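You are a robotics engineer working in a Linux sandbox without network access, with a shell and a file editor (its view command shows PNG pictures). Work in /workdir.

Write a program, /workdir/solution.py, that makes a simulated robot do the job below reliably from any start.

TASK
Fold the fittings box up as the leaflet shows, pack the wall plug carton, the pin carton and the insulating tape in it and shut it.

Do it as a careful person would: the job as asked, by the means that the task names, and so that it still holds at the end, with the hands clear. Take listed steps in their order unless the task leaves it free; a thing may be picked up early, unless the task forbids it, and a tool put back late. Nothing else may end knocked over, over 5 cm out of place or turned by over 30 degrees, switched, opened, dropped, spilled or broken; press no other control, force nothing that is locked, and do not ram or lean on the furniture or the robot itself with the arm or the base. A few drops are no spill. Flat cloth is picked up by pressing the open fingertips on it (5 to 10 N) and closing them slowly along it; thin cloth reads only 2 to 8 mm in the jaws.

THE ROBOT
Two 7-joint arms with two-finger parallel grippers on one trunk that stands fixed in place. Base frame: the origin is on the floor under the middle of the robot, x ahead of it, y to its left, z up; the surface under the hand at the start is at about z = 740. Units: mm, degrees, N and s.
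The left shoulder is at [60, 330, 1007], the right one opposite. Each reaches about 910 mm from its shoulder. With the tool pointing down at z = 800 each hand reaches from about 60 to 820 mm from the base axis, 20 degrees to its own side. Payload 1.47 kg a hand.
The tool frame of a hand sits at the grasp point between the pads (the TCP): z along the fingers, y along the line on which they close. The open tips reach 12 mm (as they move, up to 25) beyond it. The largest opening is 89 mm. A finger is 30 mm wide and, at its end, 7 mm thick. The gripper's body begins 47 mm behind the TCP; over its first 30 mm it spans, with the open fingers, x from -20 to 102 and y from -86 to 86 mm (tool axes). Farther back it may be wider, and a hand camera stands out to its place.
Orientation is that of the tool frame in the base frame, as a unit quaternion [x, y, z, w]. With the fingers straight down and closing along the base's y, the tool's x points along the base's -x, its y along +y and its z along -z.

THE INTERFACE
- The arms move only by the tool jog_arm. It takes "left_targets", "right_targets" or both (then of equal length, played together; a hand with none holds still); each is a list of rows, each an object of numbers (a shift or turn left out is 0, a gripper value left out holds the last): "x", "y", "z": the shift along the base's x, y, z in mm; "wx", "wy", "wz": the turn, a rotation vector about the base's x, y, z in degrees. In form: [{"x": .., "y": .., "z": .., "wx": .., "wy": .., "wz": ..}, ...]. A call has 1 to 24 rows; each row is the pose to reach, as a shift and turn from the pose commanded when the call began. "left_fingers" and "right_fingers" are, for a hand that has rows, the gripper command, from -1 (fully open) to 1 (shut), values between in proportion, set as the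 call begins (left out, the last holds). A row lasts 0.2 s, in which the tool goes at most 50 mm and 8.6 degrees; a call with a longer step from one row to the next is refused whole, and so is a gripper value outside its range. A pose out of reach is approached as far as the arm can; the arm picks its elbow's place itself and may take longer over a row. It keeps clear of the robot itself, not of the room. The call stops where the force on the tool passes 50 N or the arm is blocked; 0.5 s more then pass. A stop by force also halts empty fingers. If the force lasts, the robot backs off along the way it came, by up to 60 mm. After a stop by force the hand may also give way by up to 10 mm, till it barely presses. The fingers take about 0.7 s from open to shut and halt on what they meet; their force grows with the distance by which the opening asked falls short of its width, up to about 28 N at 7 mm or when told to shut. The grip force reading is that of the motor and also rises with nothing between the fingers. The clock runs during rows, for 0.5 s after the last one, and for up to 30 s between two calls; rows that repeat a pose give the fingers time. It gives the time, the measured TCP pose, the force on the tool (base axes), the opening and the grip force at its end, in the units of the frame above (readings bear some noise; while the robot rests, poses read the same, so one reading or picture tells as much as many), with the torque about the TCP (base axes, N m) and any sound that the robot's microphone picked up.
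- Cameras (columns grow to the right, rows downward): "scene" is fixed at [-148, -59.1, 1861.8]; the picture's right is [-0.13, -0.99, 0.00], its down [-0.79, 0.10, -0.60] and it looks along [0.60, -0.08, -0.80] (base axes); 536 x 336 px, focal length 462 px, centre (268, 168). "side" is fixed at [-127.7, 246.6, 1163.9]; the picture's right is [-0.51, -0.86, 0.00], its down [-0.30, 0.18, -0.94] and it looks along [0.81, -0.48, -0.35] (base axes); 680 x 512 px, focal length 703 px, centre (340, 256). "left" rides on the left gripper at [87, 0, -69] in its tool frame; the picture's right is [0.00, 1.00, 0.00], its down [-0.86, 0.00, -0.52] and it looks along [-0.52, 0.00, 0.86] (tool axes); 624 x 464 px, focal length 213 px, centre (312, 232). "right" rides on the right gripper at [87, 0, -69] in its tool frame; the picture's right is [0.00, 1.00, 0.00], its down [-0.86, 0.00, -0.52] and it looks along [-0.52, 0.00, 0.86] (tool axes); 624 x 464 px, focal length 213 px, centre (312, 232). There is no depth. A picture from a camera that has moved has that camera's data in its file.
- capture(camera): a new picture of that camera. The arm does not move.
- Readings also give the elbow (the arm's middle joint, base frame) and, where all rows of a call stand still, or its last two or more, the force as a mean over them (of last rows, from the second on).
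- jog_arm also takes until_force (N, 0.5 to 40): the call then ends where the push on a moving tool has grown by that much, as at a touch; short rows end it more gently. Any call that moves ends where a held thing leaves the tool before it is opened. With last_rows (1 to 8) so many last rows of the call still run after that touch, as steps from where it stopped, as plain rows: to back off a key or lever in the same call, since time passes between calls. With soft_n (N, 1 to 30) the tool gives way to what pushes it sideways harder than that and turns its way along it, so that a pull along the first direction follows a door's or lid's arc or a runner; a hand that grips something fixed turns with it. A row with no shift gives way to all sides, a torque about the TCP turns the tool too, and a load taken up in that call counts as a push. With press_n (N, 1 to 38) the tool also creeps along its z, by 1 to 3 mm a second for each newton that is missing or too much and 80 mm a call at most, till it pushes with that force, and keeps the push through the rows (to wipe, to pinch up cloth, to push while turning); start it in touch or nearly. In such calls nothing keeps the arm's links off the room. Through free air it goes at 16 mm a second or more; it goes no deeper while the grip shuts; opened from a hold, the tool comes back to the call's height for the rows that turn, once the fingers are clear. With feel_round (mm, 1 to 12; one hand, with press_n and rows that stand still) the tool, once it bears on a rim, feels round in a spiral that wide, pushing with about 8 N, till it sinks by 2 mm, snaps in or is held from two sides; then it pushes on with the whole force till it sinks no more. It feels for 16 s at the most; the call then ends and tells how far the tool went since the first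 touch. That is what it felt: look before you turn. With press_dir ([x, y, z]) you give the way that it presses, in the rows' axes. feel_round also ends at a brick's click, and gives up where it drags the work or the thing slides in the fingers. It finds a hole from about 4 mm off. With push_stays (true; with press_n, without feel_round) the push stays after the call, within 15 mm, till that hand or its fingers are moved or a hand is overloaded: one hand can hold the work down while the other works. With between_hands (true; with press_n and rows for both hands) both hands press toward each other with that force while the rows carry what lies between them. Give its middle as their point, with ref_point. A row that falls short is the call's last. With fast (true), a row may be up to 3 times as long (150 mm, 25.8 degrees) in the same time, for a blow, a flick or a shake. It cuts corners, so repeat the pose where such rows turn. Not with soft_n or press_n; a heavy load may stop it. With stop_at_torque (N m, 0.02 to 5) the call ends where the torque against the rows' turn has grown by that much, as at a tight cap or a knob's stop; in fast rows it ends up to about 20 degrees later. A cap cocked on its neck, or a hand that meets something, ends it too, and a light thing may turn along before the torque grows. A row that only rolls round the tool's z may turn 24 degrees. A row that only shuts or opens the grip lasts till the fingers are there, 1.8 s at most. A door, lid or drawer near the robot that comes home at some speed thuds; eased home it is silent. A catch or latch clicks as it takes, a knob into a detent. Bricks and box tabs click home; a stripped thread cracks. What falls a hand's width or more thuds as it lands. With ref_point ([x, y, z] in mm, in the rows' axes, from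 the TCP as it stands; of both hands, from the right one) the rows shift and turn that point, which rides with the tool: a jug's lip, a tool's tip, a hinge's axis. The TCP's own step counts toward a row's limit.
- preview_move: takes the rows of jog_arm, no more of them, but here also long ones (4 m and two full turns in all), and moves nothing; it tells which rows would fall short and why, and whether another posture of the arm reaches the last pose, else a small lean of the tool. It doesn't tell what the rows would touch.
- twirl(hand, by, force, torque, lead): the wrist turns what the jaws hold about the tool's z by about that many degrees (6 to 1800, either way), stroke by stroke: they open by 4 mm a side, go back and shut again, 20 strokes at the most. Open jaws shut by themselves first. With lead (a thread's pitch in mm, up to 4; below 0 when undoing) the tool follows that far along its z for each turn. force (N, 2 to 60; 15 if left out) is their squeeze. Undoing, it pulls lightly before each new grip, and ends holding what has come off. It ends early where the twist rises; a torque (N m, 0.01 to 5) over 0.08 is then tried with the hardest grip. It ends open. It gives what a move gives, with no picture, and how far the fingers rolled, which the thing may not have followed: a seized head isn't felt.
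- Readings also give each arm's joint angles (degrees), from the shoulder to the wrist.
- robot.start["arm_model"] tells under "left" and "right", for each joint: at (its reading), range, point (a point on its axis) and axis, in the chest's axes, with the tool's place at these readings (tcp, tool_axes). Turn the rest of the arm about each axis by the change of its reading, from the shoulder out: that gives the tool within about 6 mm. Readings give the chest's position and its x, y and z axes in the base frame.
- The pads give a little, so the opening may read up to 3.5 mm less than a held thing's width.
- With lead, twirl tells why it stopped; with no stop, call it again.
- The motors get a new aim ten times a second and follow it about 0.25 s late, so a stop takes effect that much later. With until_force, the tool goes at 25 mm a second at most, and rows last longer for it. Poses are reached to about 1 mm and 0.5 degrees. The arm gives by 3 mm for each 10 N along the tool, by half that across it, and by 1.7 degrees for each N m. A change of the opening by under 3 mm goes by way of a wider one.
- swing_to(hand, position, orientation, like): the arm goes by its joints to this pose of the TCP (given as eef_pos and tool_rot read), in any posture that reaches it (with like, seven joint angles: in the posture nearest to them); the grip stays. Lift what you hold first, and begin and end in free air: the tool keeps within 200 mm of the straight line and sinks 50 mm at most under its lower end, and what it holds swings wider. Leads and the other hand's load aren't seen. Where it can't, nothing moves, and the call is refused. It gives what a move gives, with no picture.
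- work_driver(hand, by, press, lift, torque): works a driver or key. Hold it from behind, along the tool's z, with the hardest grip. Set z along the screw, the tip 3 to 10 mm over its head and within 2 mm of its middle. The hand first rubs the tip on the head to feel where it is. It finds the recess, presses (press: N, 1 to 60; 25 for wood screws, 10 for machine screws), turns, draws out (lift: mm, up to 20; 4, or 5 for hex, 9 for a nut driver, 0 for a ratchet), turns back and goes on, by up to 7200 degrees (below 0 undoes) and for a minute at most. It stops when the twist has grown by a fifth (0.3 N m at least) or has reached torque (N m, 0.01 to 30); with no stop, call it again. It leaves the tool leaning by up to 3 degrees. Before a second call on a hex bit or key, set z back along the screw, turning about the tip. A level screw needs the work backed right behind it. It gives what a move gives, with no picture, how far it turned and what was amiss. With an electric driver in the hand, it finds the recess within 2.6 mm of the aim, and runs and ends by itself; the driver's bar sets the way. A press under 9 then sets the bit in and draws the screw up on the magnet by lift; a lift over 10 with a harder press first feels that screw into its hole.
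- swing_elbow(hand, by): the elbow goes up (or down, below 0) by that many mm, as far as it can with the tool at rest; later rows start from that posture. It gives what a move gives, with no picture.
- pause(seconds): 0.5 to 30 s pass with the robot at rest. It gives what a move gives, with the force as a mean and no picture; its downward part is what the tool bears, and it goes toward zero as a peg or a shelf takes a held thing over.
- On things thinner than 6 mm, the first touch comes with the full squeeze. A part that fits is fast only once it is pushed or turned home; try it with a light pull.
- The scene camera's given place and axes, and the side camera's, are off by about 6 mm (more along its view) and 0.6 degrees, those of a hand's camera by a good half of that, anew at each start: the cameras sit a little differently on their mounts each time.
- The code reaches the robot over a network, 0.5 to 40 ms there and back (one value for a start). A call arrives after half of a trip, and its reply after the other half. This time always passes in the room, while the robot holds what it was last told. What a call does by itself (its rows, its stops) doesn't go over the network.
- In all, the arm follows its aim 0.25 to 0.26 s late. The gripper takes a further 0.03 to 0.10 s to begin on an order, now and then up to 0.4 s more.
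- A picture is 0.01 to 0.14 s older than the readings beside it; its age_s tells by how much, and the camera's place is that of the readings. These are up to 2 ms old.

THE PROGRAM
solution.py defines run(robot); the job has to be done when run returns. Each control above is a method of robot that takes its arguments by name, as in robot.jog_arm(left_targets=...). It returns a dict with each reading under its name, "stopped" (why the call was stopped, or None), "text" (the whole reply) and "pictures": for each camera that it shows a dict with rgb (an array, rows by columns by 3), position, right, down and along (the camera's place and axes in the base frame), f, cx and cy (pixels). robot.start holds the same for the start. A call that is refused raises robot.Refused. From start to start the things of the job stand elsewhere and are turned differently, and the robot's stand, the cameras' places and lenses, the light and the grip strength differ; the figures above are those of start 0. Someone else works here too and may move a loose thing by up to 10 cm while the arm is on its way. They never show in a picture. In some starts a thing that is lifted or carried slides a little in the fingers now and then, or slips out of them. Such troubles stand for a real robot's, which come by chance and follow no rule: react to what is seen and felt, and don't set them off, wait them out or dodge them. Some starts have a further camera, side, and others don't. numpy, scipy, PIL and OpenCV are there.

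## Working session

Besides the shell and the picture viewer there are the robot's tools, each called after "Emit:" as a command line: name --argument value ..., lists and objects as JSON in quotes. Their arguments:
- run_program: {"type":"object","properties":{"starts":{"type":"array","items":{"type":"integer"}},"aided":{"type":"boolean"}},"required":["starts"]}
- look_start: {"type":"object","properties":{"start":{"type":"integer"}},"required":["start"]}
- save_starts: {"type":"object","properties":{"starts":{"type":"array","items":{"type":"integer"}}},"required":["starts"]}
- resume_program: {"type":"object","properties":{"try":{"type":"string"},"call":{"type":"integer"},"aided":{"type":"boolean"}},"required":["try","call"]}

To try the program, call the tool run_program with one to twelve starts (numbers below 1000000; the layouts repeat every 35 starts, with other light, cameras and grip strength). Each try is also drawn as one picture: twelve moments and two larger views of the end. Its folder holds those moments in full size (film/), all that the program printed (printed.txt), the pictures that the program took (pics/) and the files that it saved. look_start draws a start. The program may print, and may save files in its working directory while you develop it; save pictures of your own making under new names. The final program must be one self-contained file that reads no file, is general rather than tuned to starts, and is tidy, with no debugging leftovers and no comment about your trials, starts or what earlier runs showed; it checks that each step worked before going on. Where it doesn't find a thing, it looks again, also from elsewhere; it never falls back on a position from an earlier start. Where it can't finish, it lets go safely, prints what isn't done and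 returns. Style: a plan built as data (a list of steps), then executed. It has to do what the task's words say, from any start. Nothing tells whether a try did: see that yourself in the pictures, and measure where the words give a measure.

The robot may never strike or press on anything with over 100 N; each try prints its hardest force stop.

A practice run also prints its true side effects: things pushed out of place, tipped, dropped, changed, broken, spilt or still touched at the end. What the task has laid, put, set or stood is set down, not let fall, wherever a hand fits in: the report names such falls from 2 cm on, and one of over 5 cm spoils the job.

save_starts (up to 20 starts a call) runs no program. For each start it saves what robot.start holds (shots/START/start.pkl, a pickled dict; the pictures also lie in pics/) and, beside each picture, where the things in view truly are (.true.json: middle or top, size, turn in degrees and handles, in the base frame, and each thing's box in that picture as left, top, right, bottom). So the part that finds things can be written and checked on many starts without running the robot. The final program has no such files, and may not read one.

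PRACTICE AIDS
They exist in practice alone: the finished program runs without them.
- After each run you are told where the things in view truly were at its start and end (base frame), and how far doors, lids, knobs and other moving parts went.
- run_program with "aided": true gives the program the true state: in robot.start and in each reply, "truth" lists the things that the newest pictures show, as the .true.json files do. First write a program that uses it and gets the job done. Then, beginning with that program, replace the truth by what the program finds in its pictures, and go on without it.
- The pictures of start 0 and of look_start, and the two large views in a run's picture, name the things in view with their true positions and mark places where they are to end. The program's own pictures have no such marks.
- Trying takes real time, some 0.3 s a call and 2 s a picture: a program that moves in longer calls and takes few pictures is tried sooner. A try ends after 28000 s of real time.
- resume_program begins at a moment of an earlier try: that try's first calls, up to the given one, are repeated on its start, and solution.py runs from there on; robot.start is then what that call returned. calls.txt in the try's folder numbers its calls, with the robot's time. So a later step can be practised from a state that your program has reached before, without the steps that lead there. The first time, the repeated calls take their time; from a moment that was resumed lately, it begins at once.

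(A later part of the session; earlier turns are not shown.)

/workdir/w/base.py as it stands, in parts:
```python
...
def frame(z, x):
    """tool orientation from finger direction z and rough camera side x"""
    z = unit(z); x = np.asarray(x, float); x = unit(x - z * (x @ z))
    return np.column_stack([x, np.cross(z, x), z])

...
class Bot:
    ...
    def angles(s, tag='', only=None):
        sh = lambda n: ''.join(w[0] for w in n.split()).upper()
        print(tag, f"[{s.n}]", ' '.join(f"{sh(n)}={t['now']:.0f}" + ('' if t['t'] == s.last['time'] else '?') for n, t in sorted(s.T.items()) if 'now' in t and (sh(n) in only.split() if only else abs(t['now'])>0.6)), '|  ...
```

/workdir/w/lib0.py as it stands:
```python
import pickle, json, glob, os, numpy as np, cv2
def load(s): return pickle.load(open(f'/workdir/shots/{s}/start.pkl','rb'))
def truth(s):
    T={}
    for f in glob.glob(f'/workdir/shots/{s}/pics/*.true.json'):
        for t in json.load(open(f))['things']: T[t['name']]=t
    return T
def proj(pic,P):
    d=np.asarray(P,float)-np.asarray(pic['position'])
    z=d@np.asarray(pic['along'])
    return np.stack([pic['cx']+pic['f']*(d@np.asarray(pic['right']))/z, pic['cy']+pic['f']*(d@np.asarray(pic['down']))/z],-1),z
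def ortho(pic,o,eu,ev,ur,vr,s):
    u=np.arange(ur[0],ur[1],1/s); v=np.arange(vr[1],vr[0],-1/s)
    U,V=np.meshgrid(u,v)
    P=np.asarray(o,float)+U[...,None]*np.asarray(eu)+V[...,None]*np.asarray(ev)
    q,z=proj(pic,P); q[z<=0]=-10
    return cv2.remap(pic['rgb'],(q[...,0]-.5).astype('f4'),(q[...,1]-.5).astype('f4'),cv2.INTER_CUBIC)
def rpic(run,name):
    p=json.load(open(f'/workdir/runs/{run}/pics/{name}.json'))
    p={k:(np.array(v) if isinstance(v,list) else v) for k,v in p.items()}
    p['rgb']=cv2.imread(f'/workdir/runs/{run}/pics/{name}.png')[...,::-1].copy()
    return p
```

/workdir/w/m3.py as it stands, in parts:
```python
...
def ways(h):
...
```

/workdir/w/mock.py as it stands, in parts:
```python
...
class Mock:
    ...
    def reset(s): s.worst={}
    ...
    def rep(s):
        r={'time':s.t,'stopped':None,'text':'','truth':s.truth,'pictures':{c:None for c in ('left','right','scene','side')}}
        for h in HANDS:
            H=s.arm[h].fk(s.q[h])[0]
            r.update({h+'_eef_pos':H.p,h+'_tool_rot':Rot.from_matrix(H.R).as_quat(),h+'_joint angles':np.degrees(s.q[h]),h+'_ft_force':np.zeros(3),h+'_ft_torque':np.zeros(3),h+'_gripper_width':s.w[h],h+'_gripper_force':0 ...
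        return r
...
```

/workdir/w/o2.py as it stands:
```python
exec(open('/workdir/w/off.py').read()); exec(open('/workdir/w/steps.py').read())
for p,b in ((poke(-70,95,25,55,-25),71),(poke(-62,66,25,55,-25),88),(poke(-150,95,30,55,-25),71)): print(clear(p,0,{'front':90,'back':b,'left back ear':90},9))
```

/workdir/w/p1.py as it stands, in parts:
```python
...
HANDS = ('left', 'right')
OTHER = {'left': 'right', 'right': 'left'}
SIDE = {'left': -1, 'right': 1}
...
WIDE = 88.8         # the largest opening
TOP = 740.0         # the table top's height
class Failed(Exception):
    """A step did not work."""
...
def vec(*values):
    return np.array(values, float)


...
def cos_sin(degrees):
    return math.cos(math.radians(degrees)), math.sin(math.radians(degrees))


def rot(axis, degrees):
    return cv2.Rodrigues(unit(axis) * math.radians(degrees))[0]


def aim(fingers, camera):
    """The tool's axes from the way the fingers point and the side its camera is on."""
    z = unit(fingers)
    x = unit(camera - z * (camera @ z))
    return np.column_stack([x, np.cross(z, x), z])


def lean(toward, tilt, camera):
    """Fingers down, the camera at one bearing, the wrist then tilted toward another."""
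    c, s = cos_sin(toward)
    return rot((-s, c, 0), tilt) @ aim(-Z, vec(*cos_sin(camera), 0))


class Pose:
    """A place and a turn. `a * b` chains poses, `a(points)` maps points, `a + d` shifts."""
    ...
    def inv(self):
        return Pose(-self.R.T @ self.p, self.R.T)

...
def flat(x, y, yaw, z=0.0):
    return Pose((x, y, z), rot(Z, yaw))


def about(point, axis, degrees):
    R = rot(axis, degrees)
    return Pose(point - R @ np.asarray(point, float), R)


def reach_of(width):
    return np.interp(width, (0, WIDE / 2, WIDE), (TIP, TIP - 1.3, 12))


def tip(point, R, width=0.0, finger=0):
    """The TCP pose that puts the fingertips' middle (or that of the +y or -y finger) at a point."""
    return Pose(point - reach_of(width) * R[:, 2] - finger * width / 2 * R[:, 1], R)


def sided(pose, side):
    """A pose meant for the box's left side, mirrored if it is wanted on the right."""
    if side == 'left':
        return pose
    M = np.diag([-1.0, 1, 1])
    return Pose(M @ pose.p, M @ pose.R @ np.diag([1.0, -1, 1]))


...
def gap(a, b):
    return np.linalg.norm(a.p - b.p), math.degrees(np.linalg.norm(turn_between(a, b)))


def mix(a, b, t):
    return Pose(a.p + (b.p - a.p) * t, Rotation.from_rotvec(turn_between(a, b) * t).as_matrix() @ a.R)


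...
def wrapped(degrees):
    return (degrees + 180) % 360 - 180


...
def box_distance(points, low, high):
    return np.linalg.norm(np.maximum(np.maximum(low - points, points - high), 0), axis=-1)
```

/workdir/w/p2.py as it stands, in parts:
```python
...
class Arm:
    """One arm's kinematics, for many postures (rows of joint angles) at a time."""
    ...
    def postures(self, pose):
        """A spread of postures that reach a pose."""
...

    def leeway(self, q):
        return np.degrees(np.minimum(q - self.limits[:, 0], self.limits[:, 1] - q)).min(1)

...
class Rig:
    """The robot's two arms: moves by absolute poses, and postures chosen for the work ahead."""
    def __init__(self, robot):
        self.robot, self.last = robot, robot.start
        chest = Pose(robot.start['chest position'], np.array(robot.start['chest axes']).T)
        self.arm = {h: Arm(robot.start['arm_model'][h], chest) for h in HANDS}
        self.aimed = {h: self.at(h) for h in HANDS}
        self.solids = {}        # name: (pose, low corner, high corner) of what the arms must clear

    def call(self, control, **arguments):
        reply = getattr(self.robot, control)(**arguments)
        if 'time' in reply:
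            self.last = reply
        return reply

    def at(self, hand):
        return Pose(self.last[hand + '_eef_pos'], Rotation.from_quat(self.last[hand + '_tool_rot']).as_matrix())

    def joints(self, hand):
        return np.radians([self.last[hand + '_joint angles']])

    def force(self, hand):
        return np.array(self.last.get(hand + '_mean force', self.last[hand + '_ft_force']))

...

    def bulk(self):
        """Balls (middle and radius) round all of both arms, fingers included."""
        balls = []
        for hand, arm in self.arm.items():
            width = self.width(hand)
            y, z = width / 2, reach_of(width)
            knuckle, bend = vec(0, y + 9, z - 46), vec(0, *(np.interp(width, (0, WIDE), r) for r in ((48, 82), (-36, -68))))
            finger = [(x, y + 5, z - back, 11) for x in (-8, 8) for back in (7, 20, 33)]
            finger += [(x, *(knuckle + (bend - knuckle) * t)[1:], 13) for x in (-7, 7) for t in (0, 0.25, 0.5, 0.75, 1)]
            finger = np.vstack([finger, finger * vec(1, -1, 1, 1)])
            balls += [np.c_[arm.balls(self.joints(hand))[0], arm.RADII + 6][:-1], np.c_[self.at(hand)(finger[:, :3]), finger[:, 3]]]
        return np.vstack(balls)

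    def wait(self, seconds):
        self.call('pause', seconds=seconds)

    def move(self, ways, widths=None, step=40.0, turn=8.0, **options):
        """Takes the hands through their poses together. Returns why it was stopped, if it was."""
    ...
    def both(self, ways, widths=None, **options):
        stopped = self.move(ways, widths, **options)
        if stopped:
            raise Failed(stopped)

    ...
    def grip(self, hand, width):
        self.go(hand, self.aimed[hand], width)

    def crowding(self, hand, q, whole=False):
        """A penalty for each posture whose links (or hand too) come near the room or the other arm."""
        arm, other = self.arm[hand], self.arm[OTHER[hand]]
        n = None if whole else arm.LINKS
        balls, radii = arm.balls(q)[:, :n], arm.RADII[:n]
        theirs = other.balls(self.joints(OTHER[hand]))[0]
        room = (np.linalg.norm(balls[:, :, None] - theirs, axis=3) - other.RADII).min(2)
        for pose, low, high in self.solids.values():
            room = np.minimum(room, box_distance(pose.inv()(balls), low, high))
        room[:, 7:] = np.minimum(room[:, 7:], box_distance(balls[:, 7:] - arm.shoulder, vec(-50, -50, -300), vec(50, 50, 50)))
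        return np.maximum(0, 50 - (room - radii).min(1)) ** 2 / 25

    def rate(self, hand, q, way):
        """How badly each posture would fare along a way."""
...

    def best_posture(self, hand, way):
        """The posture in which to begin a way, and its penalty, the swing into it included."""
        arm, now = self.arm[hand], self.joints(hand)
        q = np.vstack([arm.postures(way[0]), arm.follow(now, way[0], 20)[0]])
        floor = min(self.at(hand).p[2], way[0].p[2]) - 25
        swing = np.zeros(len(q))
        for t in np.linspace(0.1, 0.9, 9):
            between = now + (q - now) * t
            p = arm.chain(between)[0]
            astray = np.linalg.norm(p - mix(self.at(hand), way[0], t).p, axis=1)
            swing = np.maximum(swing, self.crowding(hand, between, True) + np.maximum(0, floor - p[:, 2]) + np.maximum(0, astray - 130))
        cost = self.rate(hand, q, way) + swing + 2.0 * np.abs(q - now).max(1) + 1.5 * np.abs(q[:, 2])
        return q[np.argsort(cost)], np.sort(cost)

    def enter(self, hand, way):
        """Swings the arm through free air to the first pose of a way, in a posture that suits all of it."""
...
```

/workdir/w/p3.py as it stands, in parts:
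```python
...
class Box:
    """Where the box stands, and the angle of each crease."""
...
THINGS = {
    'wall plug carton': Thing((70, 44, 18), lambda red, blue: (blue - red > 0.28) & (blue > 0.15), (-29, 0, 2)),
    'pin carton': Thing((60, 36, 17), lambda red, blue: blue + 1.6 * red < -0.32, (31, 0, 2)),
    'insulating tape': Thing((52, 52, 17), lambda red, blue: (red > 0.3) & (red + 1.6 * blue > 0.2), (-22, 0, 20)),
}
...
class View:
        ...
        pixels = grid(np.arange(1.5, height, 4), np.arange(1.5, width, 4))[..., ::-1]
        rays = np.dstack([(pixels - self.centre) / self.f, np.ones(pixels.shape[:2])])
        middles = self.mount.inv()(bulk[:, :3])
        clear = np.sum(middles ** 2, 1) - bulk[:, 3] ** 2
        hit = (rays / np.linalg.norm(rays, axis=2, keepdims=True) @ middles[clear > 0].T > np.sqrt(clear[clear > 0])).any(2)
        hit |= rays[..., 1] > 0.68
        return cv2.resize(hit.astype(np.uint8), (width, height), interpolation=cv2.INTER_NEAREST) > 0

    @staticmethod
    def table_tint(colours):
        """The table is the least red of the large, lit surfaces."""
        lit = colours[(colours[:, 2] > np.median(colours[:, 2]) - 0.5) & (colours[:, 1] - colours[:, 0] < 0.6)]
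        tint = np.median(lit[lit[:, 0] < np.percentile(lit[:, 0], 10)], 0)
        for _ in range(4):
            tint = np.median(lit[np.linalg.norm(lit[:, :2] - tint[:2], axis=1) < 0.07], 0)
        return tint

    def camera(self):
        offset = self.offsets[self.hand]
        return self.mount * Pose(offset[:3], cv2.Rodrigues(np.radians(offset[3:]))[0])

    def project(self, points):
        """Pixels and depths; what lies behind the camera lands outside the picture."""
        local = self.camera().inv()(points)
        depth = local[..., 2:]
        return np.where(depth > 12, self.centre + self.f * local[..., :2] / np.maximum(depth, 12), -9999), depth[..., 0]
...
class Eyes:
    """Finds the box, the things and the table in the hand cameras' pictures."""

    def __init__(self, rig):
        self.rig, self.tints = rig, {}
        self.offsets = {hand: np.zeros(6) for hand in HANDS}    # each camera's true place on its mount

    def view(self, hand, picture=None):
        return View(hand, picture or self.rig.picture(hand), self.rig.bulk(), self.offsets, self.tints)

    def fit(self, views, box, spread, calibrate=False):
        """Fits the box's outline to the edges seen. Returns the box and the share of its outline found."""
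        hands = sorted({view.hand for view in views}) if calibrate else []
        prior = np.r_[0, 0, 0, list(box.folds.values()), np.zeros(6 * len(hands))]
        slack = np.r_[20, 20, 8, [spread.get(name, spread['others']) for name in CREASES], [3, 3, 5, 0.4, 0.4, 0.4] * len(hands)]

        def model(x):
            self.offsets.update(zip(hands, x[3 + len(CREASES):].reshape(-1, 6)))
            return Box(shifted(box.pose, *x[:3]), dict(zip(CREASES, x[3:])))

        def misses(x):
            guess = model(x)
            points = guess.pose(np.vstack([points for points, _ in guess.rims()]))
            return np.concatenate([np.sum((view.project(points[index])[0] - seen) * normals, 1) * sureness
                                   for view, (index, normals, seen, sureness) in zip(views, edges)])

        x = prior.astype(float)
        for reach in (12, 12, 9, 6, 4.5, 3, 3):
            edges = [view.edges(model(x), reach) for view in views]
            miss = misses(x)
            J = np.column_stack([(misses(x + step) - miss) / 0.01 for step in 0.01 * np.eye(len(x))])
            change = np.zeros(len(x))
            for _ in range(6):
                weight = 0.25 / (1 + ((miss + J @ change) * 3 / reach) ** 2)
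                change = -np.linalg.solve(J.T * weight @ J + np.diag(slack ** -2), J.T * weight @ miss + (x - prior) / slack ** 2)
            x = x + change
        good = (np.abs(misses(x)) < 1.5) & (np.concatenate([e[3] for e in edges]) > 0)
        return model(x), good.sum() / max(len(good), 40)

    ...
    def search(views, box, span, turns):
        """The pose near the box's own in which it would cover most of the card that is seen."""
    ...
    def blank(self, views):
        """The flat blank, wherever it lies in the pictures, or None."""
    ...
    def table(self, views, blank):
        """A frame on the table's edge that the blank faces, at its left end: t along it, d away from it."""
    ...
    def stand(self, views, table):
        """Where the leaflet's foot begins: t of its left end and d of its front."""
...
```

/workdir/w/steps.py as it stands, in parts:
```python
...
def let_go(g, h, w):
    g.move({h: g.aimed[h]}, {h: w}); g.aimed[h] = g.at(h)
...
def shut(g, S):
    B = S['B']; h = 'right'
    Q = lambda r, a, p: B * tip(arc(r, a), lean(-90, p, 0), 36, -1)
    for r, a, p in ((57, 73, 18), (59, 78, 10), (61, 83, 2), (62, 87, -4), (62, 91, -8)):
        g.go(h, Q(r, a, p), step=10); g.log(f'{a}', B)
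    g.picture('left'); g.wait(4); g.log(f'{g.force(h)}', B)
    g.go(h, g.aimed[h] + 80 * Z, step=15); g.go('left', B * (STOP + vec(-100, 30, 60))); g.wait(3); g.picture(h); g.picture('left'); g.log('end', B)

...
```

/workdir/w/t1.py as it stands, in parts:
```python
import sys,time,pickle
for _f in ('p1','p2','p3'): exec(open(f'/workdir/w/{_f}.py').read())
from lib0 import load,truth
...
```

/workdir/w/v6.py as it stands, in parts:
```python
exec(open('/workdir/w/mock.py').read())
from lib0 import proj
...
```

```bash
cd /workdir; head -14 runs/024*/printed.txt | cut -c1-170; cat runs/037*/printed.txt runs/040*/printed.txt runs/041*/printed.txt | cut -c1-170 | head -70
```

```text
== drag call 0
press [4]  | [539.0, -139.0, 741.0] -51.0 0 F [-4  4 15] [0 0 0] w 45.9 88.6
drag 77 [5]  | [511.0, -177.0, 741.0] -48.0 0 F [ 0  5 15] [0 0 1] w 45.9 88.6
drag 32 [6]  | [498.0, -194.0, 741.0] -47.0 0 F [ 2  4 13] [ 0  0 -1] w 46.5 88.6
drag 11 [7]  | [494.0, -200.0, 741.0] -46.0 0 F [ 2  4 12] [0 0 0] w 45.8 88.6
drag 5 [8]  | [491.0, -202.0, 741.0] -46.0 0 F [ 0  6 14] [ 1 -1 -1] w 45.8 88.6
  stopped: stopped in row 3 (left hand): the held thing left the tool; the commanded pose is now the measured one
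== pinch call 12
grasp [-14  48 -10 142 114 100 -96] [16]  | [0 0 1] 0 0 F [0 0 0] [0 0 0] w 44.7 1.7
== backwall call 16
130 [ 10   2  -4 151  83  19 -28] [17] BW=134 | [449.0, -238.0, 743.0] -45.0 60 F [ 0  0 -1] [-1 -1  0] w 44.7 1.7
pressed [20] BW=141 | [452.0, -235.0, 742.0] -45.0 61 F [0 0 1] [-8 -7  5] w 44.7 1.7
 [22] BW=77 | [2 0 2] 0 0 F [0 0 1] [0 0 0] w 44.7 1.7
== frontwall call 22
== rightwing call 192
lid held [ 14  35  34  88 -20  64 152] [206] BW=86 FW=85? L=3 | [0 3 1] 0 0 F [0 0 0] [0 0 0] w 2.1 16.4
90 [  26   26  -35  119   73   84 -145] [210] BW=86 FW=85? L=4 RLG=92 | [0 4 1] 0 0 F [0 1 0] [-1 -1  1] w 2.1 0.1
in [  31   21  -33  127   82   72 -142] [213] BW=86 FW=85? L=4 RLG=171 | [1 4 1] 0 0 F [1 0 0] [-1  0  0] w 2.1 0.1
rest [215] BW=86 FW=85? L=4 RLG=99 | [0 4 1] 0 0 F [ 0  0 -1] [0 1 0] w 2.1 0.1
== leftwing call 218
lid held [ 73  26 -54 108  25  58  88] [223] BW=86 FW=84 L=4 RLG=99 | [0 4 1] 0 0 F [0 0 0] [0 0 0] w 30.2 2.1
90 [  18   14    6  133  105   43 -143] [227] BW=86 FW=84? LLG=94 L=4 RLG=99 | [0 4 1] 0 0 F [0 2 0] [ 0 -1  0] w 0.0 2.1
in [  23   16    9  129  124   33 -148] [230] BW=86 FW=84? LLG=172 L=4 RLG=99 | [0 4 1] 0 0 F [-1 -1  0] [1 1 0] w 0.0 2.1
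rest [232] BW=86 FW=84? LLG=100 L=4 RLG=99 | [0 4 1] 0 0 F [ 0  1 -1] [ 0 -1  0] w 0.0 2.1
== tuck call 233
tuck held [236] BW=86 FW=84? LLG=100 L=3 RLG=99 | [0 4 1] 0 0 F [0 0 0] [0 0 0] w 0.0 2.0
35 [124  10 -96 142 -17   7 128] [-0.4  0.3  0.1] [-0.03, 0.08, 0.0] [238] BW=86 FW=84 LLG=100 L=14 RLG=99 TF=23 | [ 0 22  2] 0 1 F [0 0 0] [0 0 0] w 0.0 2.0
70 [111  58 -73 156   7 -46 149] [ 0.  -1.   0.1] [0.01, 0.08, 0.0] [240] BW=86 FW=84 LLG=100 L=16 RLG=99 TF=56 | [-1 25  1] 0 1 F [0 0 0] [ 0 -1  0] w 0.0 2.0
105 [108  99 -50 136  69 -58 146] [ 0.1 -0.6  0.2] [-0.08, 0.06, -0.01] [242] BW=86 FW=84 LLG=100 L=15 RLG=99 TF=93 | [ 0 25  2] 0 1 F [0 0 0] [ 0 -1  0] w 0.0 2.0
free [247] BW=87? FW=84 LLG=100 L=4 RLG=99 TF=53 | [-2 12  1] 0 0 F [0 0 1] [0 0 0] w 0.0 20.1
== close call 247
above [251] BW=87 FW=84? LLG=100 RLG=99 TF=42 | [-3  6  1] 3 0 F [0 0 1] [ 0  0 -1] w 0.0 49.9
on [252] BW=87 FW=84? LLG=100 RLG=99 TF=42 | [-3  6  1] 3 0 F [0 0 1] [0 0 1] w 0.0 49.9
V [253] BW=87 FW=84? LLG=100 L=6 RLG=99 TF=42 | [-4  2  1] 3 0 F [-1  0  0] [ 0  0 -1] w 0.0 31.9
15 [254] BW=87 FW=84? LLG=99 L=6 RLG=99 TF=42 | [ -5 -16   1] 0 0 F [ 0  0 -1] [0 0 0] w 0.0 31.9
30 [255] BW=88 FW=84 LLG=99 L=10 RLG=99 TF=42 | [ -5 -16   1] 0 0 F [-1  0  0] [ 2  0 12] w 0.0 38.5
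45 [256] BW=92 FW=84 LLG=99 L=5 RLG=99 TF=59 | [ -6 -17   1] 0 0 F [0 0 0] [ 6  0 17] w 0.0 46.1
55 [257] BW=92 FW=84 LLG=99 L=5 RLG=99 TF=64 | [ -6 -17   1] 0 0 F [0 0 1] [ 8  0 21] w 0.0 48.0
62 [258] BW=92 FW=84? LLG=99 L=-7 RLG=99 TF=88 | [ -6 -42   1] 0 0 F [0 0 1] [ 3 -1 16] w 0.0 47.7
70 [259] BW=92 FW=84 LLG=99 L=-4 RLG=99 TF=88 | [ -6 -42   1] 0 0 F [0 0 0] [ 3  1 22] w 0.0 49.2
80 [260] BW=92 FW=84 LLG=99 RLG=99 TF=90 | [ -6 -43   1] 0 0 F [0 0 0] [ 4  1 29] w 0.0 51.7
92 [261] BW=92 FW=84? LLG=99 L=-4 RLG=99 TF=98 | [ -7 -46   1] 0 0 F [ 0  0 -1] [ 4 -1 43] w 0.0 52.6
[ 3.7 -0.3 42.3] [263] BW=92 FW=84 LLG=99 L=-4 RLG=99 TF=98 | [ -7 -46   1] 0 0 F [0 0 0] [ 4  0 42] w 0.0 52.6
end [266] BW=91 FW=84? LLG=99 L=-9 RLG=99 TF=101 | [ -5 -68  56] 0 1 F [0 0 0] [ 0  0 -1] w 0.0 52.6
== end call 266
== tuck call 233
  posture left [  3.  28.  -4. 110.  64.  81. 130.] cost 66
stop [ 17  48   5  94  75  63 133] [237] BW=86 FW=84? LLG=100 L=3 RLG=99 | [-1  1  1] 0 0 F [ 2  0 -1] [-2 -1  0] w 0.0 2.0
tuck held [240] BW=86 FW=84? LLG=100 RLG=99 | [ 0 -1  1] 0 0 F [0 0 0] [0 0 0] w 0.0 1.9
50 [117  28 -87 151 -11 -19 134] [-0.8 -1.2  3.2] [0.08, 0.09, 0.06] [241] BW=86 FW=84? LLG=100 RLG=99 TF=52 | [0 0 1] 0 0 F [ 1 -1  1] [-1 -1  3] w 0.0 1.9
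105 [108  98 -50 137  69 -58 146] [ 0.3 -0.3  0.9] [0.0, 0.02, 0.02] [242] BW=86 FW=84? LLG=100 RLG=99 TF=107 | [-1  0  1] 0 0 F [ 0  0 -1] [0 0 1] w 0.0 1.9
free [247] BW=86 FW=84? LLG=100 RLG=99 TF=61 | [-1 -1  1] 0 0 F [0 1 0] [0 0 1] w 0.0 19.9
== close call 247
above [251] BW=86 FW=84? LLG=100 RLG=99 TF=61 | [-1 -1  1] 0 0 F [ 0 -1  0] [1 1 0] w 0.0 36.0
12 [252] BW=86 FW=84? LLG=100 RLG=99 TF=115 | [-1 -1  1] 0 0 F [1 0 0] [-1  0  4] w 0.0 36.4
25 [253] BW=86 FW=84? LLG=100 L=15 RLG=99 TF=115 | [-1 -1  1] 0 0 F [ 0 -1 -1] [-2  1  7] w 0.0 36.4
40 [254] BW=86 FW=84? LLG=100 L=31 RLG=99 TF=115 | [-1  0  1] 0 0 F [2 0 0] [-4  0  6] w 0.0 37.0
55 [255] BW=86 FW=84 LLG=100 L=46 RLG=99 TF=115 | [-1  1  1] 0 0 F [2 1 0] [-4  0  4] w 0.0 36.3
70 [256] BW=86 FW=84 LLG=100 L=60 RLG=99 TF=115 | [-2  2  1] 0 0 F [4 1 0] [-3 -2  2] w 0.0 36.3
78 [257] BW=86 FW=84 LLG=100 L=68 RLG=99 TF=115 | [-2  2  1] 0 0 F [4 1 0] [-4  0  1] w 0.0 36.3
86 [258] BW=86 FW=84 LLG=100 L=75 RLG=99 TF=115 | [-2  2  1] 0 0 F [4 1 0] [-2  1  2] w 0.0 36.3
wide [260] BW=87 FW=84 LLG=100 L=72 RLG=99 TF=68 | [-1 -5  1] 0 0 F [0 0 0] [0 0 2] w 0.0 58.5
80 [261] BW=87 FW=84 LLG=99 L=82 RLG=99 TF=63 | [-1 -5  1] 0 0 F [0 0 0] [ 0 -1  1] w 0.0 58.5
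88 [262] BW=87 FW=84 LLG=99 L=88 RLG=99 TF=38 | [-1 -5  1] 0 0 F [0 0 0] [ 0 -1  5] w 0.0 59.4
92 [263] BW=92 FW=84 LLG=99 L=85 RLG=99 TF=35 | [-1 -5  1] 0 0 F [ 0 -1  1] [1 1 6] w 0.0 59.6
[1.4 0.1 5.6] [265] BW=92 FW=84 LLG=99 L=85 RLG=99 TF=35 | [-1 -5  1] 0 0 F [0 0 0] [1 0 6] w 0.0 59.6
end [270] BW=92 FW=84 LLG=99 L=51 RLG=99 TF=55 | [-1 -5  1] 0 0 F [0 0 0] [0 0 0] w 0.0 58.6
== end call 270
== close call 247
above [251] BW=86 FW=84? LLG=100 RLG=99 TF=61 | [-1 -1  1] 0 0 F [ 0 -1  0] [-1  0  0] w 0.0 36.0
12 [252] BW=86 FW=84? LLG=100 L=3 RLG=99 TF=115 | [-1 -1  1] 0 0 F [1 1 0] [-1  0  6] w 0.0 36.6
25 [253] BW=86 FW=84? LLG=100 L=15 RLG=99 TF=115 | [-1 -1  1] 0 0 F [0 0 1] [-2  1  8] w 0.0 36.6
40 [254] BW=86 FW=84? LLG=100 L=31 RLG=99 TF=115 | [-1  0  1] 0 0 F [2 1 1] [-4  0  7] w 0.0 36.6
55 [255] BW=86 FW=84 LLG=100 L=46 RLG=99 TF=115 | [-2  1  1] 0 0 F [4 1 0] [-3 -1  4] w 0.0 36.4
70 [256] BW=86 FW=84 LLG=100 L=60 RLG=99 TF=115 | [-2  2  1] 0 0 F [3 0 0] [-3 -2  1] w 0.0 36.4
78 [257] BW=86 FW=84 LLG=100 L=68 RLG=99 TF=115 | [-2  2  1] 0 0 F [3 2 0] [-3  0  2] w 0.0 36.4
86 [258] BW=86 FW=84 LLG=100 L=75 RLG=99 TF=115 | [-2  2  1] 0 0 F [2 1 0] [-2  0  1] w 0.0 36.4
== shut call 259
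73 [260] BW=86 FW=84 LLG=100 L=76 RLG=99 TF=110 | [-2  0  1] 0 0 F [2 0 1] [-1  0  2] w 0.0 36.9
78 [261] BW=87 FW=84 LLG=100 L=80 RLG=99 TF=105 | [-2  0  1] 0 0 F [0 0 0] [-1  0  3] w 0.0 37.4
83 [262] BW=88 FW=84 LLG=100 L=85 RLG=99 TF=91 | [-2  0  1] 0 0 F [1 0 0] [-2  0  3] w 0.0 37.6
  stopped: stopped in row 1 (right hand): the held thing left the tool; the commanded pose is now the measured one
87 [265] BW=88 FW=84 LLG=100 L=91 RLG=99 TF=87 | [-2 -2  1] 0 0 F [ 0 -1  0] [0 1 1] w 0.0 35.9
91 [266] BW=88 FW=84 LLG=100 L=95 RLG=99 TF=84 | [-2 -2  1] 0 0 F [0 0 0] [0 0 4] w 0.0 35.9
```

```bash
cd /workdir/w; python3 - <<'E'
s=open('p2.py').read()
a=s.index("    def bulk(self):"); b=s.index("    def wait(self")
s=s[:a]+'''    def bulk(self):
        """Balls (middle and radius) round all of both arms, fingers included."""
        balls = []
        for hand, arm in self.arm.items():
            fingers = arm.fingers(self.width(hand))
            balls += [np.c_[arm.balls(self.joints(hand))[0], arm.RADII + 6][:-1], np.c_[self.at(hand)(fingers[:, :3]), fingers[:, 3]]]
        return np.vstack(balls)

'''+s[b:]
s=s.replace('''    def leeway(self, q):''','''    @staticmethod
    def fingers(width):
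        """Balls (middle and radius, in the tool's axes) round the fingers and their links."""
        y, z = width / 2, reach_of(width)
        knuckle, bend = vec(y + 9, z - 46), vec(*(np.interp(width, (0, WIDE), r) for r in ((48, 82), (-36, -68))))
        balls = [(x, y + 5, z - back, 11) for x in (-8, 8) for back in (7, 20, 33)]
        balls += [(x, *(knuckle + (bend - knuckle) * t), 13) for x in (-7, 7) for t in (0, 0.25, 0.5, 0.75, 1)]
        return np.vstack([balls, balls * vec(1, -1, 1, 1)])

    def leeway(self, q):''')
s=s.replace('''must clear

''','''must clear
        self.clicks = 0

''')
s=s.replace('''            self.last = reply
''','''            self.last = reply
            self.clicks += 'click' in reply['text']
''')
s=s.replace('''    def crowding(self''','''    def let_go(self, hand, width):
        self.move({hand: self.aimed[hand]}, {hand: width})
        self.aimed[hand] = self.at(hand)

    def crowding(self''')
s=s.replace('''    def best_posture(self''','''    def ease(self, hand, way):
        """How badly the best posture would fare along a way."""
        q = self.arm[hand].postures(way[0])
        return min(self.rate(hand, q, way).min(), 500) if len(q) else 500

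    def best_posture(self''')
open('p2.py','w').write(s)
E
cat > p4.py <<'E'


# ---------------------------------------------------------------- hand ways, in the box's axes, for its left side

FRONT_CREASE, BACK_CREASE = vec(0, -48.6, 1), vec(0, 48.3, 1)
LID_CREASE, TUCK_CREASE = vec(0, 52, 53), vec(0, 56, 147.3)
FLOOR_GRIP = tip((40, -33, 1), aim(Y, X))
FRONT_GRIP = tip((45, -75, 1), aim(rot(Z, 15) @ Y, X))
EARS_GRIP = tip((-77.5, 9, 16), lean(-90, 38, -90))
WALL_GRIP = tip((-78.5, 0, 22), lean(0, 0, -90))
LID_GRIP = tip((-25, 56, 125), lean(0, 0, 180))
UPRIGHT = lean(0, 0, -90)


def poke(u, v, z, tilt, yaw=0, width=0, finger=0):
    """The fingertips at a point, coming from the left with the camera to the front."""
    return tip((u, v, z), rot(Z, yaw) @ lean(180, tilt, -90), width, finger)


def raised(pose, height):
    return Pose((*pose.p[:2], max(height, pose.p[2])), pose.R)


def front_way(start, end):
    """Raises the front wall while the box goes from one place to another (base axes)."""
    return [mix(start, end, t) * about(FRONT_CREASE, X, -90 * t) * FRONT_GRIP for t in np.linspace(0, 1, 11)]


def edge_ways(edge):
    """Folds the back wall against the table's edge (base axes): the way there, the last push, the way back."""
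    def held(pitch, d, z):
        return edge * Pose((0, d, z), rot(X, -pitch)) * Pose(-BACK_CREASE) * FLOOR_GRIP

    def sunk(pitch, angle, off=0):
        c, s = cos_sin(angle)
        return held(pitch, -43 * c - s - off, c - 43 * s)

    there = [held(5, 55, 2), held(20, 30, 1), held(45, -10, 1), held(60, -40, 1)] + [sunk(60, a) for a in (20, 40, 60, 76)]
    back = [sunk(pitch, 82, 4 + (60 - pitch) / 5) for pitch in (45, 30, 15, 0)] + [held(0, -25, 13), held(0, 68, 13), held(0, 68, 1)]
    return there, [sunk(60, a) for a in (82, 86, 90, 94, 98)], back


def ear_ways(back):
    """Pushes an ear round, far past square: the way there and the way out."""
    sign = -1 if back else 1

    def behind(angle, off=0):
        c, s = cos_sin(angle)
        radius = np.interp(angle, (20, 60, 120, 145), (30, 21, 21, 30))
        tilt, yaw, crease = (55, np.interp(angle, (0, 70, 140), (-15, 0, 10)), vec(-78.4, 52.5, 16)) if back else (45, 0, vec(-78.4, -48.5, 13))
        touch = crease + radius * vec(-c, sign * s, 0) + (1 + off) * vec(-s, -sign * c, 0)
        return poke(*touch + rot(Z, yaw) @ vec(-4, sign * np.clip(angle - 90, -15, 15), 0), tilt, yaw)

    there = [behind(0, 10) + vec(-45, 0, 15), behind(0, 10)] + [behind(a) for a in (20, 40, 60, 75, 90, 105, 120, 135, 150, 172 if back else 165)]
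    return there, [behind(a, 3) for a in (145, 120, 105, 90)] + [behind(90) + vec(-70, 0, 15)]


def ears_pitched(angle):
    """Pitching the pinched ears toward each other draws the back wall upright."""
    return about(vec(-78, -7, 26), X, -angle) * EARS_GRIP + vec(0, 0, -4)


def under_flap(u, z, tilt, width=0):
    return poke(u, 0, z, tilt, 0, width, -1)


def outside_wall(u, z, tilt, width):
    return poke(u, 0, z, tilt, 0, width, 1)


def behind_wing(angle, off=0):
    c, s = cos_sin(angle)
    touch = vec(-72.5, 55, 108) + np.interp(angle, (120, 160), (28, 33)) * vec(-c, -s, 0) + (1 + off) * vec(-s, c, 0)
    R = rot(Z, np.interp(angle, (0, 60, 150), (-15, 0, 15))) @ lean(180, 60, 0)
    return tip(touch + vec(-5 * s, -7 * np.clip((angle - 90) / 20, -1, 1), 0), R)


def tuck_bent(angle):
    return about(TUCK_CREASE, X, angle) * tip((0, 56, 158), lean(0, 0, 0))


def over_lid(radius, angle, pitch, finger):
    """One of two parted fingertips on an arc about the lid's crease."""
    c, s = cos_sin(angle)
    return tip(LID_CREASE + radius * vec(0, -s, c), lean(-90, pitch, 0), 36, finger)


SIDE_VIEW = poke(-190, 20, 110, 50)
NUDGE = [poke(*point, 58, -20) for point in ((-150, 90, 30), (-74, 90, 24), (-66, 70, 26), (-66, 63, 26), (-66, 63, 26), (-66, 66, 26),
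                                             (-66, 70, 26), (-66, 74, 26), (-74, 90, 24), (-160, 90, 30))]
EARS_WAY = [SIDE_VIEW] + [pose for back in (True, False) for way in ear_ways(back) for pose in way[::3]]
PINCH_WAY = [EARS_GRIP + 80 * Z, EARS_GRIP, ears_pitched(38)]
ROLL_WAY = [under_flap(-215, 110, 52), under_flap(-215, 12, 52), under_flap(-128, 66, 45), outside_wall(-84, 33, 45, 40), outside_wall(-83, 14, 0, 40)]
WING_IN = [behind_wing(0, 18) + vec(-70, 0, 30), behind_wing(0, 18)] + [behind_wing(a) for a in (10, 30, 50, 70, 90, 110, 130, 150, 164)]
WING_OUT = [behind_wing(a, 4) for a in (150, 125, 100, 85)] + [behind_wing(85) + vec(-70, -10, 40), behind_wing(85) + vec(-110, -10, 130)]
BACKSTOP = [poke(0, 66, 36, 64, -24) + shift for shift in (vec(-190, 10, 90), vec(-130, 30, 20), vec(0, 12, 0), 0)]
TUCK_WAY = [tuck_bent(a) for a in (0, 15, 30, 50, 70, 88, 105)]
SWING_LID = [over_lid(85, a, np.interp(a, (25, 80), (0, 25)), 1) for a in (12, 18, 25, 33, 40, 48, 55, 63, 70, 78, 86)]
PUSH_LID = [over_lid(*row, -1) for row in ((57, 73, 18), (59, 78, 10), (61, 83, 2), (62, 87, -4), (62, 91, -8))]


def for_side(way, side):
    return [sided(pose, side) for pose in way]


FOLDING = [(hand, for_side(way, hand)) for way in (ROLL_WAY, EARS_WAY) for hand in HANDS] + [
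    ('left', PINCH_WAY), ('left', NUDGE[:4]), ('right', front_way(Pose(), Pose())[-1:])]
CLOSING = [('left', BACKSTOP), ('right', [sided(LID_GRIP, 'right')] + TUCK_WAY[::3]), ('left', [LID_GRIP + 90 * Z, LID_GRIP])] + [
    (hand, for_side(WING_IN[::3], hand)) for hand in HANDS] + [('right', SWING_LID[::5] + PUSH_LID[-1:])] + [
    (hand, [Pose((0, 0, z), UPRIGHT) for z in (150, 30)]) for hand in HANDS]

# Rectangles (low and high corner) that must be free of things while the box is flat, being folded, and a tray.
BLANK_AREA = [((-188, -50), (188, 50)), ((-122, -100), (122, 195)), ((-70, 195), (70, 241))]
FOLDING_AREA = [((-318, -48), (318, 48)), ((-250, -92), (250, 145)), ((-122, -155), (122, 0))]
TRAY_AREA = [((-150, -80), (150, 110))]


# ---------------------------------------------------------------- the job

class Job:
    """What is known of the box, the table and the things, and the steps that work on them."""

    def __init__(self, robot):
        self.rig = Rig(robot)
        self.eyes = Eyes(self.rig)
        self.rig.solids['trunk'] = (Pose(), vec(-150, -430, 0), vec(160, 430, 745))
        self.box = self.table = self.edge = self.folding = self.closing = None
        self.things = {}        # name: pose of each thing that lies on the table
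        self.views = []         # the latest pictures of the box

    # ---- looking

    def on_box(self, way, side='left'):
        return self.box.pose * sided(way, side) if isinstance(way, Pose) else [self.on_box(pose, side) for pose in way]

    def nearer(self, point):
        return min(HANDS, key=lambda hand: np.linalg.norm(point - self.rig.arm[hand].shoulder))

    def lookout(self, hand, point, bearing=0, distance=280, tilt=0):
        """A pose from which a hand's camera sees a point; far points are seen with a lean."""
        x, y = (point - self.rig.arm[hand].shoulder)[:2]
        outward = math.degrees(math.atan2(y, x))
        R = lean(outward + 180, max(tilt, np.interp(math.hypot(x, y), (450, 900), (0, 45))), outward + bearing)
        return Pose(point - distance * R[:, 2], R)

    def look_from(self, hand, pose):
        self.rig.enter(hand, [pose])
        self.rig.grip(hand, 0)
        return self.eyes.view(hand)

    def rest(self, *hands):
        for hand in hands:
            home = Pose((300, -400 * SIDE[hand], TOP + 290), lean(0, 0, 0))
            if gap(self.rig.aimed[hand], home)[0] > 20:
                self.rig.enter(hand, [home])

    def see(self, hands=HANDS, **spread):
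        """Finds the box anew. Creases that are named may be that far from what is expected; returns all angles."""
        spread = {name.replace('_', ' '): value for name, value in spread.items()}
        spread.setdefault('others', 4)
        for _ in range(2):
            self.rig.wait(0.5)
            self.views = [self.eyes.view(hand) for hand in hands]
            fits = [self.eyes.fit(self.views, self.box, spread)]
            if fits[0][1] < 0.6:
                fits.append(self.eyes.fit(self.views, self.eyes.search(self.views, self.box, 120, (-25, 0, 25)), spread))
            box, found = max(fits, key=lambda fit: fit[1])
            if found > 0.3:
                self.settle(box.pose)
                return box.folds
        raise Failed('the box is not to be seen')

    def settle(self, pose):
        """Notes where the box stands, for the arms to keep clear of it."""
        self.box.pose = pose
        if self.box.folds['back']:
            self.rig.solids['tray'] = (pose, vec(-80, -50, 0), vec(80, 50, 54))
            self.rig.solids['lid'] = (pose, vec(-100, 48, 0), vec(100, 75, 54 if self.box.folds['lid'] > 45 else 193))

    def on_table(self, point, margin=0):
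        t, d = self.table.inv()(point)[:2]
        return t > margin and margin < d < self.rig.solids['wall'][1][1] - margin and t < 1000

    def in_box(self, point):
        return box_distance(self.box.pose.inv()(point)[:2], vec(-70, -42), vec(70, 42)) == 0

    def find(self, name):
        """Looks for a thing where it was last seen, then over the box and all along the table."""
        spots = [self.things[name].p] if name in self.things else []
        for spot in spots + [self.box.pose.p] + [self.table(t, d, 0) for t, d in ((100, 280), (550, 230), (100, 80), (330, 250), (750, 200))]:
            hand = self.nearer(spot)
            self.rest(OTHER[hand])
            pose = self.eyes.thing([self.look_from(hand, self.lookout(hand, spot, distance=300))], THINGS[name], TOP, self.on_table)
            if pose:
                self.things[name] = pose
                return
        raise Failed(f'the {name} is not to be found')

    def note_room(self, views):
        self.table = self.eyes.table(views, self.box.pose)
        leaflet = self.eyes.stand(views, self.table)
        left, front = vec(0, 400) if leaflet is None else leaflet - 10
        self.rig.solids.update(table=(self.table, vec(0, 0, -TOP), vec(1500, 800, -20)),
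                               leaflet=(self.table * Pose((left, front, 0), rot(X, -27)), vec(0, 0, 0), vec(1100, 100, 300)),
                               wall=(self.table, vec(-1500, front + 195, -TOP), vec(2500, front + 300, 2000)))

    def survey(self):
        """Finds the blank, the table and the things, and from several views how the cameras sit."""
        views = [self.eyes.view(hand, self.rig.robot.start['pictures'][hand]) for hand in HANDS]
        self.box = self.eyes.blank(views)
        if self.box:
            self.note_room(views)
        self.rest('left')
        for attempt in range(3):
            for hand in ('right', 'left'):
                spot = self.box.pose(0, 40, 0) if self.box else vec(550, -250 * SIDE[hand], TOP)
                views += [self.look_from(hand, self.lookout(hand, spot, *how)) for how in ((-65, 310), (65, 240))]
                self.rest(hand)
            self.box = self.eyes.blank(views[-2:]) or self.eyes.blank(views[-4:])
            if self.box:
                self.box, found = self.eyes.fit(views[-4:] if attempt else views, self.box, {'others': 0.3}, calibrate=True)
                if min(self.eyes.fit([view], self.box, {'others': 0.3}, fixed=True)[1] for view in views[-4:]) > 0.5:
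                    break
        else:
            raise Failed('the blank is not to be found')
        self.box = Box(self.box.pose)
        self.note_room(views)
        for name, thing in THINGS.items():
            pose = self.eyes.thing(views, thing, TOP, self.on_table)
            if pose:
                self.things[name] = pose
            else:
                self.find(name)
        self.rest(*HANDS)

    # ---- choosing places

    def easiest(self, options, ways):
        """Of some (penalty, place) options, the place where the arms get through their ways best."""
        best, choice = math.inf, None
        for cost, place in sorted(options, key=lambda option: option[0])[:300]:
            for hand, way in ways(place):
                if cost >= best:
                    break
                cost += self.rig.ease(hand, way)
            if cost < best:
                best, choice = cost, place
        return choice

    def choose_places(self):
        """Where to fold the back wall, where the side walls, and where to pack and shut the box."""
        front = self.table.inv()(self.rig.solids['leaflet'][0].p)[1]
        places = []
        for x, y, yaw in itertools.product(range(390, 661, 30), range(-240, 331, 30), range(-130, -19, 10)):
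            place = flat(x, y, yaw, TOP)
            t, d = self.table.inv()(place([(u, v, 0) for u in (-80, 80) for v in (-50, 55)]))[:, :2].T
            if t.min() > 20 and t.max() < 480 and d.min() > -5 and d.max() < front - 130:
                places.append(place)

        def away_from(wanted):
            return [(far / 8 + angle / 3, place) for place in places for far, angle in [gap(place, wanted)]]

        self.folding = self.easiest(away_from(flat(510, -90, -85, TOP)), lambda place: (
            (hand, [place * pose for pose in way]) for hand, way in FOLDING))
        self.closing = self.easiest(away_from(self.folding), lambda place: (
            (hand, [place * pose for pose in way]) for hand, way in CLOSING))
        edges = [self.table * flat(t, 0, 0) for t in range(220, 461, 20)]
        self.edge = self.easiest([(gap(edge, self.box.pose)[0] / 8, edge) for edge in edges], lambda edge: [
            ('right', self.floor_way(edge * flat(0, 18, 0), edge))])

    def floor_way(self, blank, edge):
        """All that the right hand does from coming up to the blank until it holds the front wall upright."""
        there, _, back = edge_ways(edge)
        before = blank * (FLOOR_GRIP + vec(0, -85, 0))
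        return [before + 100 * Z, before, blank * FLOOR_GRIP] + there[1::2] + back[1::2] + front_way(edge * flat(0, 20, 0), self.folding)[::2]

    # ---- moving things

    def room_for(self, pose, width, name):
        """The least gap between a hand and what stands on the table, one thing aside."""
        balls = np.vstack([Arm.fingers(width), Arm.HAND[:-1]])
        solids = [solid for key, solid in self.rig.solids.items() if key != 'table']
        solids += [(place, THINGS[key].corners.min(0), THINGS[key].corners.max(0)) for key, place in self.things.items() if key != name]
        return min((box_distance(frame.inv()(pose(balls[:, :3])), low, high) - balls[:, 3]).min() for frame, low, high in solids)

    def grasps(self, name, place, upright):
        """Ways to take a thing, best first: penalty, hand, the hand's pose on the thing, and the width gripped."""
        thing, found = THINGS[name], []
        bearings = range(0, 360, 30) if thing.round else (0, 180) if upright else (0, 90, 180, 270)
        leans = [(0, 0)] if upright else [(tilt, skew) for tilt in (0, 25, 42, 55) for skew in (0, -15, 15, -30, 30)]
        for hand, bearing, (tilt, skew) in itertools.product(HANDS, bearings, leans):
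            width = thing.size[1] if bearing % 180 == 0 else thing.size[0]
            grasp = flat(0, 0, bearing + skew) * tip((-tilt / 7, 0, 6 + 10 * cos_sin(tilt)[1]), lean(180, tilt, 0), width)
            stretch = np.linalg.norm((place * grasp)(0, 0, -247) - self.rig.arm[hand].shoulder)
            if stretch < 640:
                squeeze = max(0, 6 - self.room_for(place * grasp, min(width + 24, WIDE), name))
                found.append((tilt / 4 + 1.5 * abs(skew) + (width - thing.size[1]) / 3 + max(0, stretch - 600) / 2 + 12 * squeeze, hand, grasp, width))
        return sorted(found, key=lambda option: option[0])

    def hover(self, pose):
        return pose * Pose((0, 0, -60)) + 50 * Z

    def carry(self, name, hand, grasp, width, route, play):
        """Takes a thing along a route of its own poses and sets it down at the last. Says whether it got there."""
        rig, thing = self.rig, THINGS[name]
        take = self.things[name] * grasp
        way = [place * grasp for place in route()]
        rig.enter(hand, [self.hover(take) + 110 * Z, take] + way)
        rig.go(hand, self.hover(take), min(width + 24, WIDE))
        rig.wait(0.5)
        seen = self.eyes.thing([self.eyes.view(hand)], thing, TOP, self.on_table)
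        if seen:
            turn = 0 if thing.round else wrapped(2 * (seen.yaw - self.things[name].yaw)) / 2
            seen = flat(*seen.p[:2], self.things[name].yaw + turn, TOP)
        if not seen or gap(seen, self.things[name])[0] > 25 or abs(turn) > 25:
            rig.go(hand, self.hover(take) + 110 * Z)
            if seen:
                self.things[name] = seen
            else:
                self.find(name)
            return False
        self.things[name], take = seen, seen * grasp
        rig.go(hand, take + 35 * Z)
        landed = rig.move({hand: take}, step=8, until_force=8)
        if not landed:
            rig.grip(hand, 0)
        if not landed and rig.width(hand) > width - 6:
            way = [place * grasp for place in route()]
            rig.go(hand, [raised(take, way[0].p[2])] + way[:-1], step=30)
        if landed or rig.width(hand) < width - 6:
            rig.let_go(hand, rig.width(hand))
            rig.go(hand, raised(rig.aimed[hand], TOP + 240))
            self.find(name)
            return False
        rig.move({hand: way[-1] + -8 * Z}, step=8, until_force=3)
        rig.let_go(hand, min(rig.width(hand) + play, WIDE))
        rig.go(hand, way[-1] + 70 * Z, step=25)
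        self.things[name] = way[-1] * grasp.inv()
        return True

    def in_the_way(self, point, radius, areas):
        return any(box_distance(frame.inv()(point)[:2], vec(*low), vec(*high)) < radius for frame, area in areas for low, high in area)

    def park(self, name, areas):
        """Moves a thing to the nearest free spot outside some areas where an upright hand reaches it."""
        rig, thing = self.rig, THINGS[name]
        for _ in range(5):
            start, options = self.things[name], []
            spots = [self.table(t, d, 0) for t in range(40, 641, 20) for d in range(40, 561, 20)]
            spots = [spot for spot in spots if self.on_table(spot, thing.radius) and not self.in_the_way(spot, thing.radius + 8, areas)
                     and all(np.linalg.norm(spot - place.p) > 100 for key, place in self.things.items() if key != name)]
            for cost, hand, grasp, width in self.grasps(name, start, False)[:8]:
                shoulder = rig.arm[hand].shoulder
                near = [spot for spot in spots if 250 < np.linalg.norm((spot - shoulder)[:2]) < 670]
                for spot, turn in itertools.product(sorted(near, key=lambda spot: np.linalg.norm(spot - start.p)), (0, -45, 45)):
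                    swung = math.degrees(np.angle(complex(*(spot - shoulder)[:2]) / complex(*(start.p - shoulder)[:2])))
                    end = flat(*spot[:2], start.yaw + swung + turn, TOP)
                    route = [mix(start, end, t) + 35 * Z for t in (0.2, 0.4, 0.6, 0.8, 1)] + [end]
                    if (self.room_for(end * grasp, width + 24, name) > 10 and min(self.room_for(place * grasp, width, name) for place in route) > 10
                            and min([option[0] for option in self.grasps(name, end, True)], default=99) < 10):
                        cost += rig.ease(hand, [self.hover(start * grasp), start * grasp, end * grasp]) + gap(start, end)[0] / 20
                        options.append((cost, hand, grasp, width, route))
                        break
            if not options:
                raise Failed(f'there is no room to put the {name} aside')
            _, hand, grasp, width, route = min(options, key=lambda option: option[0])
            self.rest(OTHER[hand])
            if self.carry(name, hand, grasp, width, lambda: route, 20):
                rig.go(hand, self.hover(route[-1] * grasp) + 110 * Z)
                return
        raise Failed(f'the {name} could not be put aside')

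    def make_room(self):
        """Puts aside the things that lie on the blank or where it and the hands will go."""
        goal = self.edge * flat(0, 18, 0)
        areas = [(mix(self.box.pose, goal, t), BLANK_AREA) for t in (0, 0.33, 0.66, 1)]
        areas += [(mix(goal, self.folding, t), BLANK_AREA[:2]) for t in (0.33, 0.66)] + [(self.folding, FOLDING_AREA), (self.closing, TRAY_AREA)]
        for name, thing in THINGS.items():
            if self.in_the_way(self.things[name].p, thing.radius, areas):
                self.park(name, areas)

    # ---- folding the tray

    def slide_to_edge(self):
        """Presses on the blank and slides it till its front hangs over the table's edge."""
        rig, goal, gain = self.rig, self.edge * flat(0, 18, 0), 1.0
        hand = self.nearer(self.box.pose.p)
        self.rest(OTHER[hand])
        grips = [tip((0, 35, 0), lean(0, 0, bearing), 50) for bearing in (-90, 0, 90, 180)]
        press = min(grips, key=lambda grip: rig.ease(hand, [self.on_box(grip) + 230 * Z, self.on_box(grip), goal * grip]))
        rig.enter(hand, [self.on_box(press) + 230 * Z, self.on_box(press), goal * press])
        rig.grip(hand, 50)
        self.see([hand], others=0.5)
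        for _ in range(8):
            start, off = self.box.pose, goal.inv() * self.box.pose
            if abs(off.p[0]) < 20 and abs(off.p[1]) < 5 and abs(off.yaw) < 5:
                return
            end = mix(start, goal, gain)
            rig.go(hand, start * press + 14 * Z)
            rig.go(hand, [start * press + -5 * Z] * 2, step=7)
            rig.go(hand, end * press + -5 * Z, step=10, turn=3)
            rig.go(hand, [end * press + 30 * Z, goal * press + 230 * Z])
            self.see([hand], others=0.5)
            if gap(start, end)[0] > 20:
                gain = float(np.clip(0.92 * gap(start, end)[0] / (gap(start, self.box.pose)[0] + 1), 1, 1.6))
        raise Failed('the blank does not slide')

    def holds_card(self, hand, thickness=2):
        return abs(self.rig.width(hand) - thickness) < 0.55 * thickness

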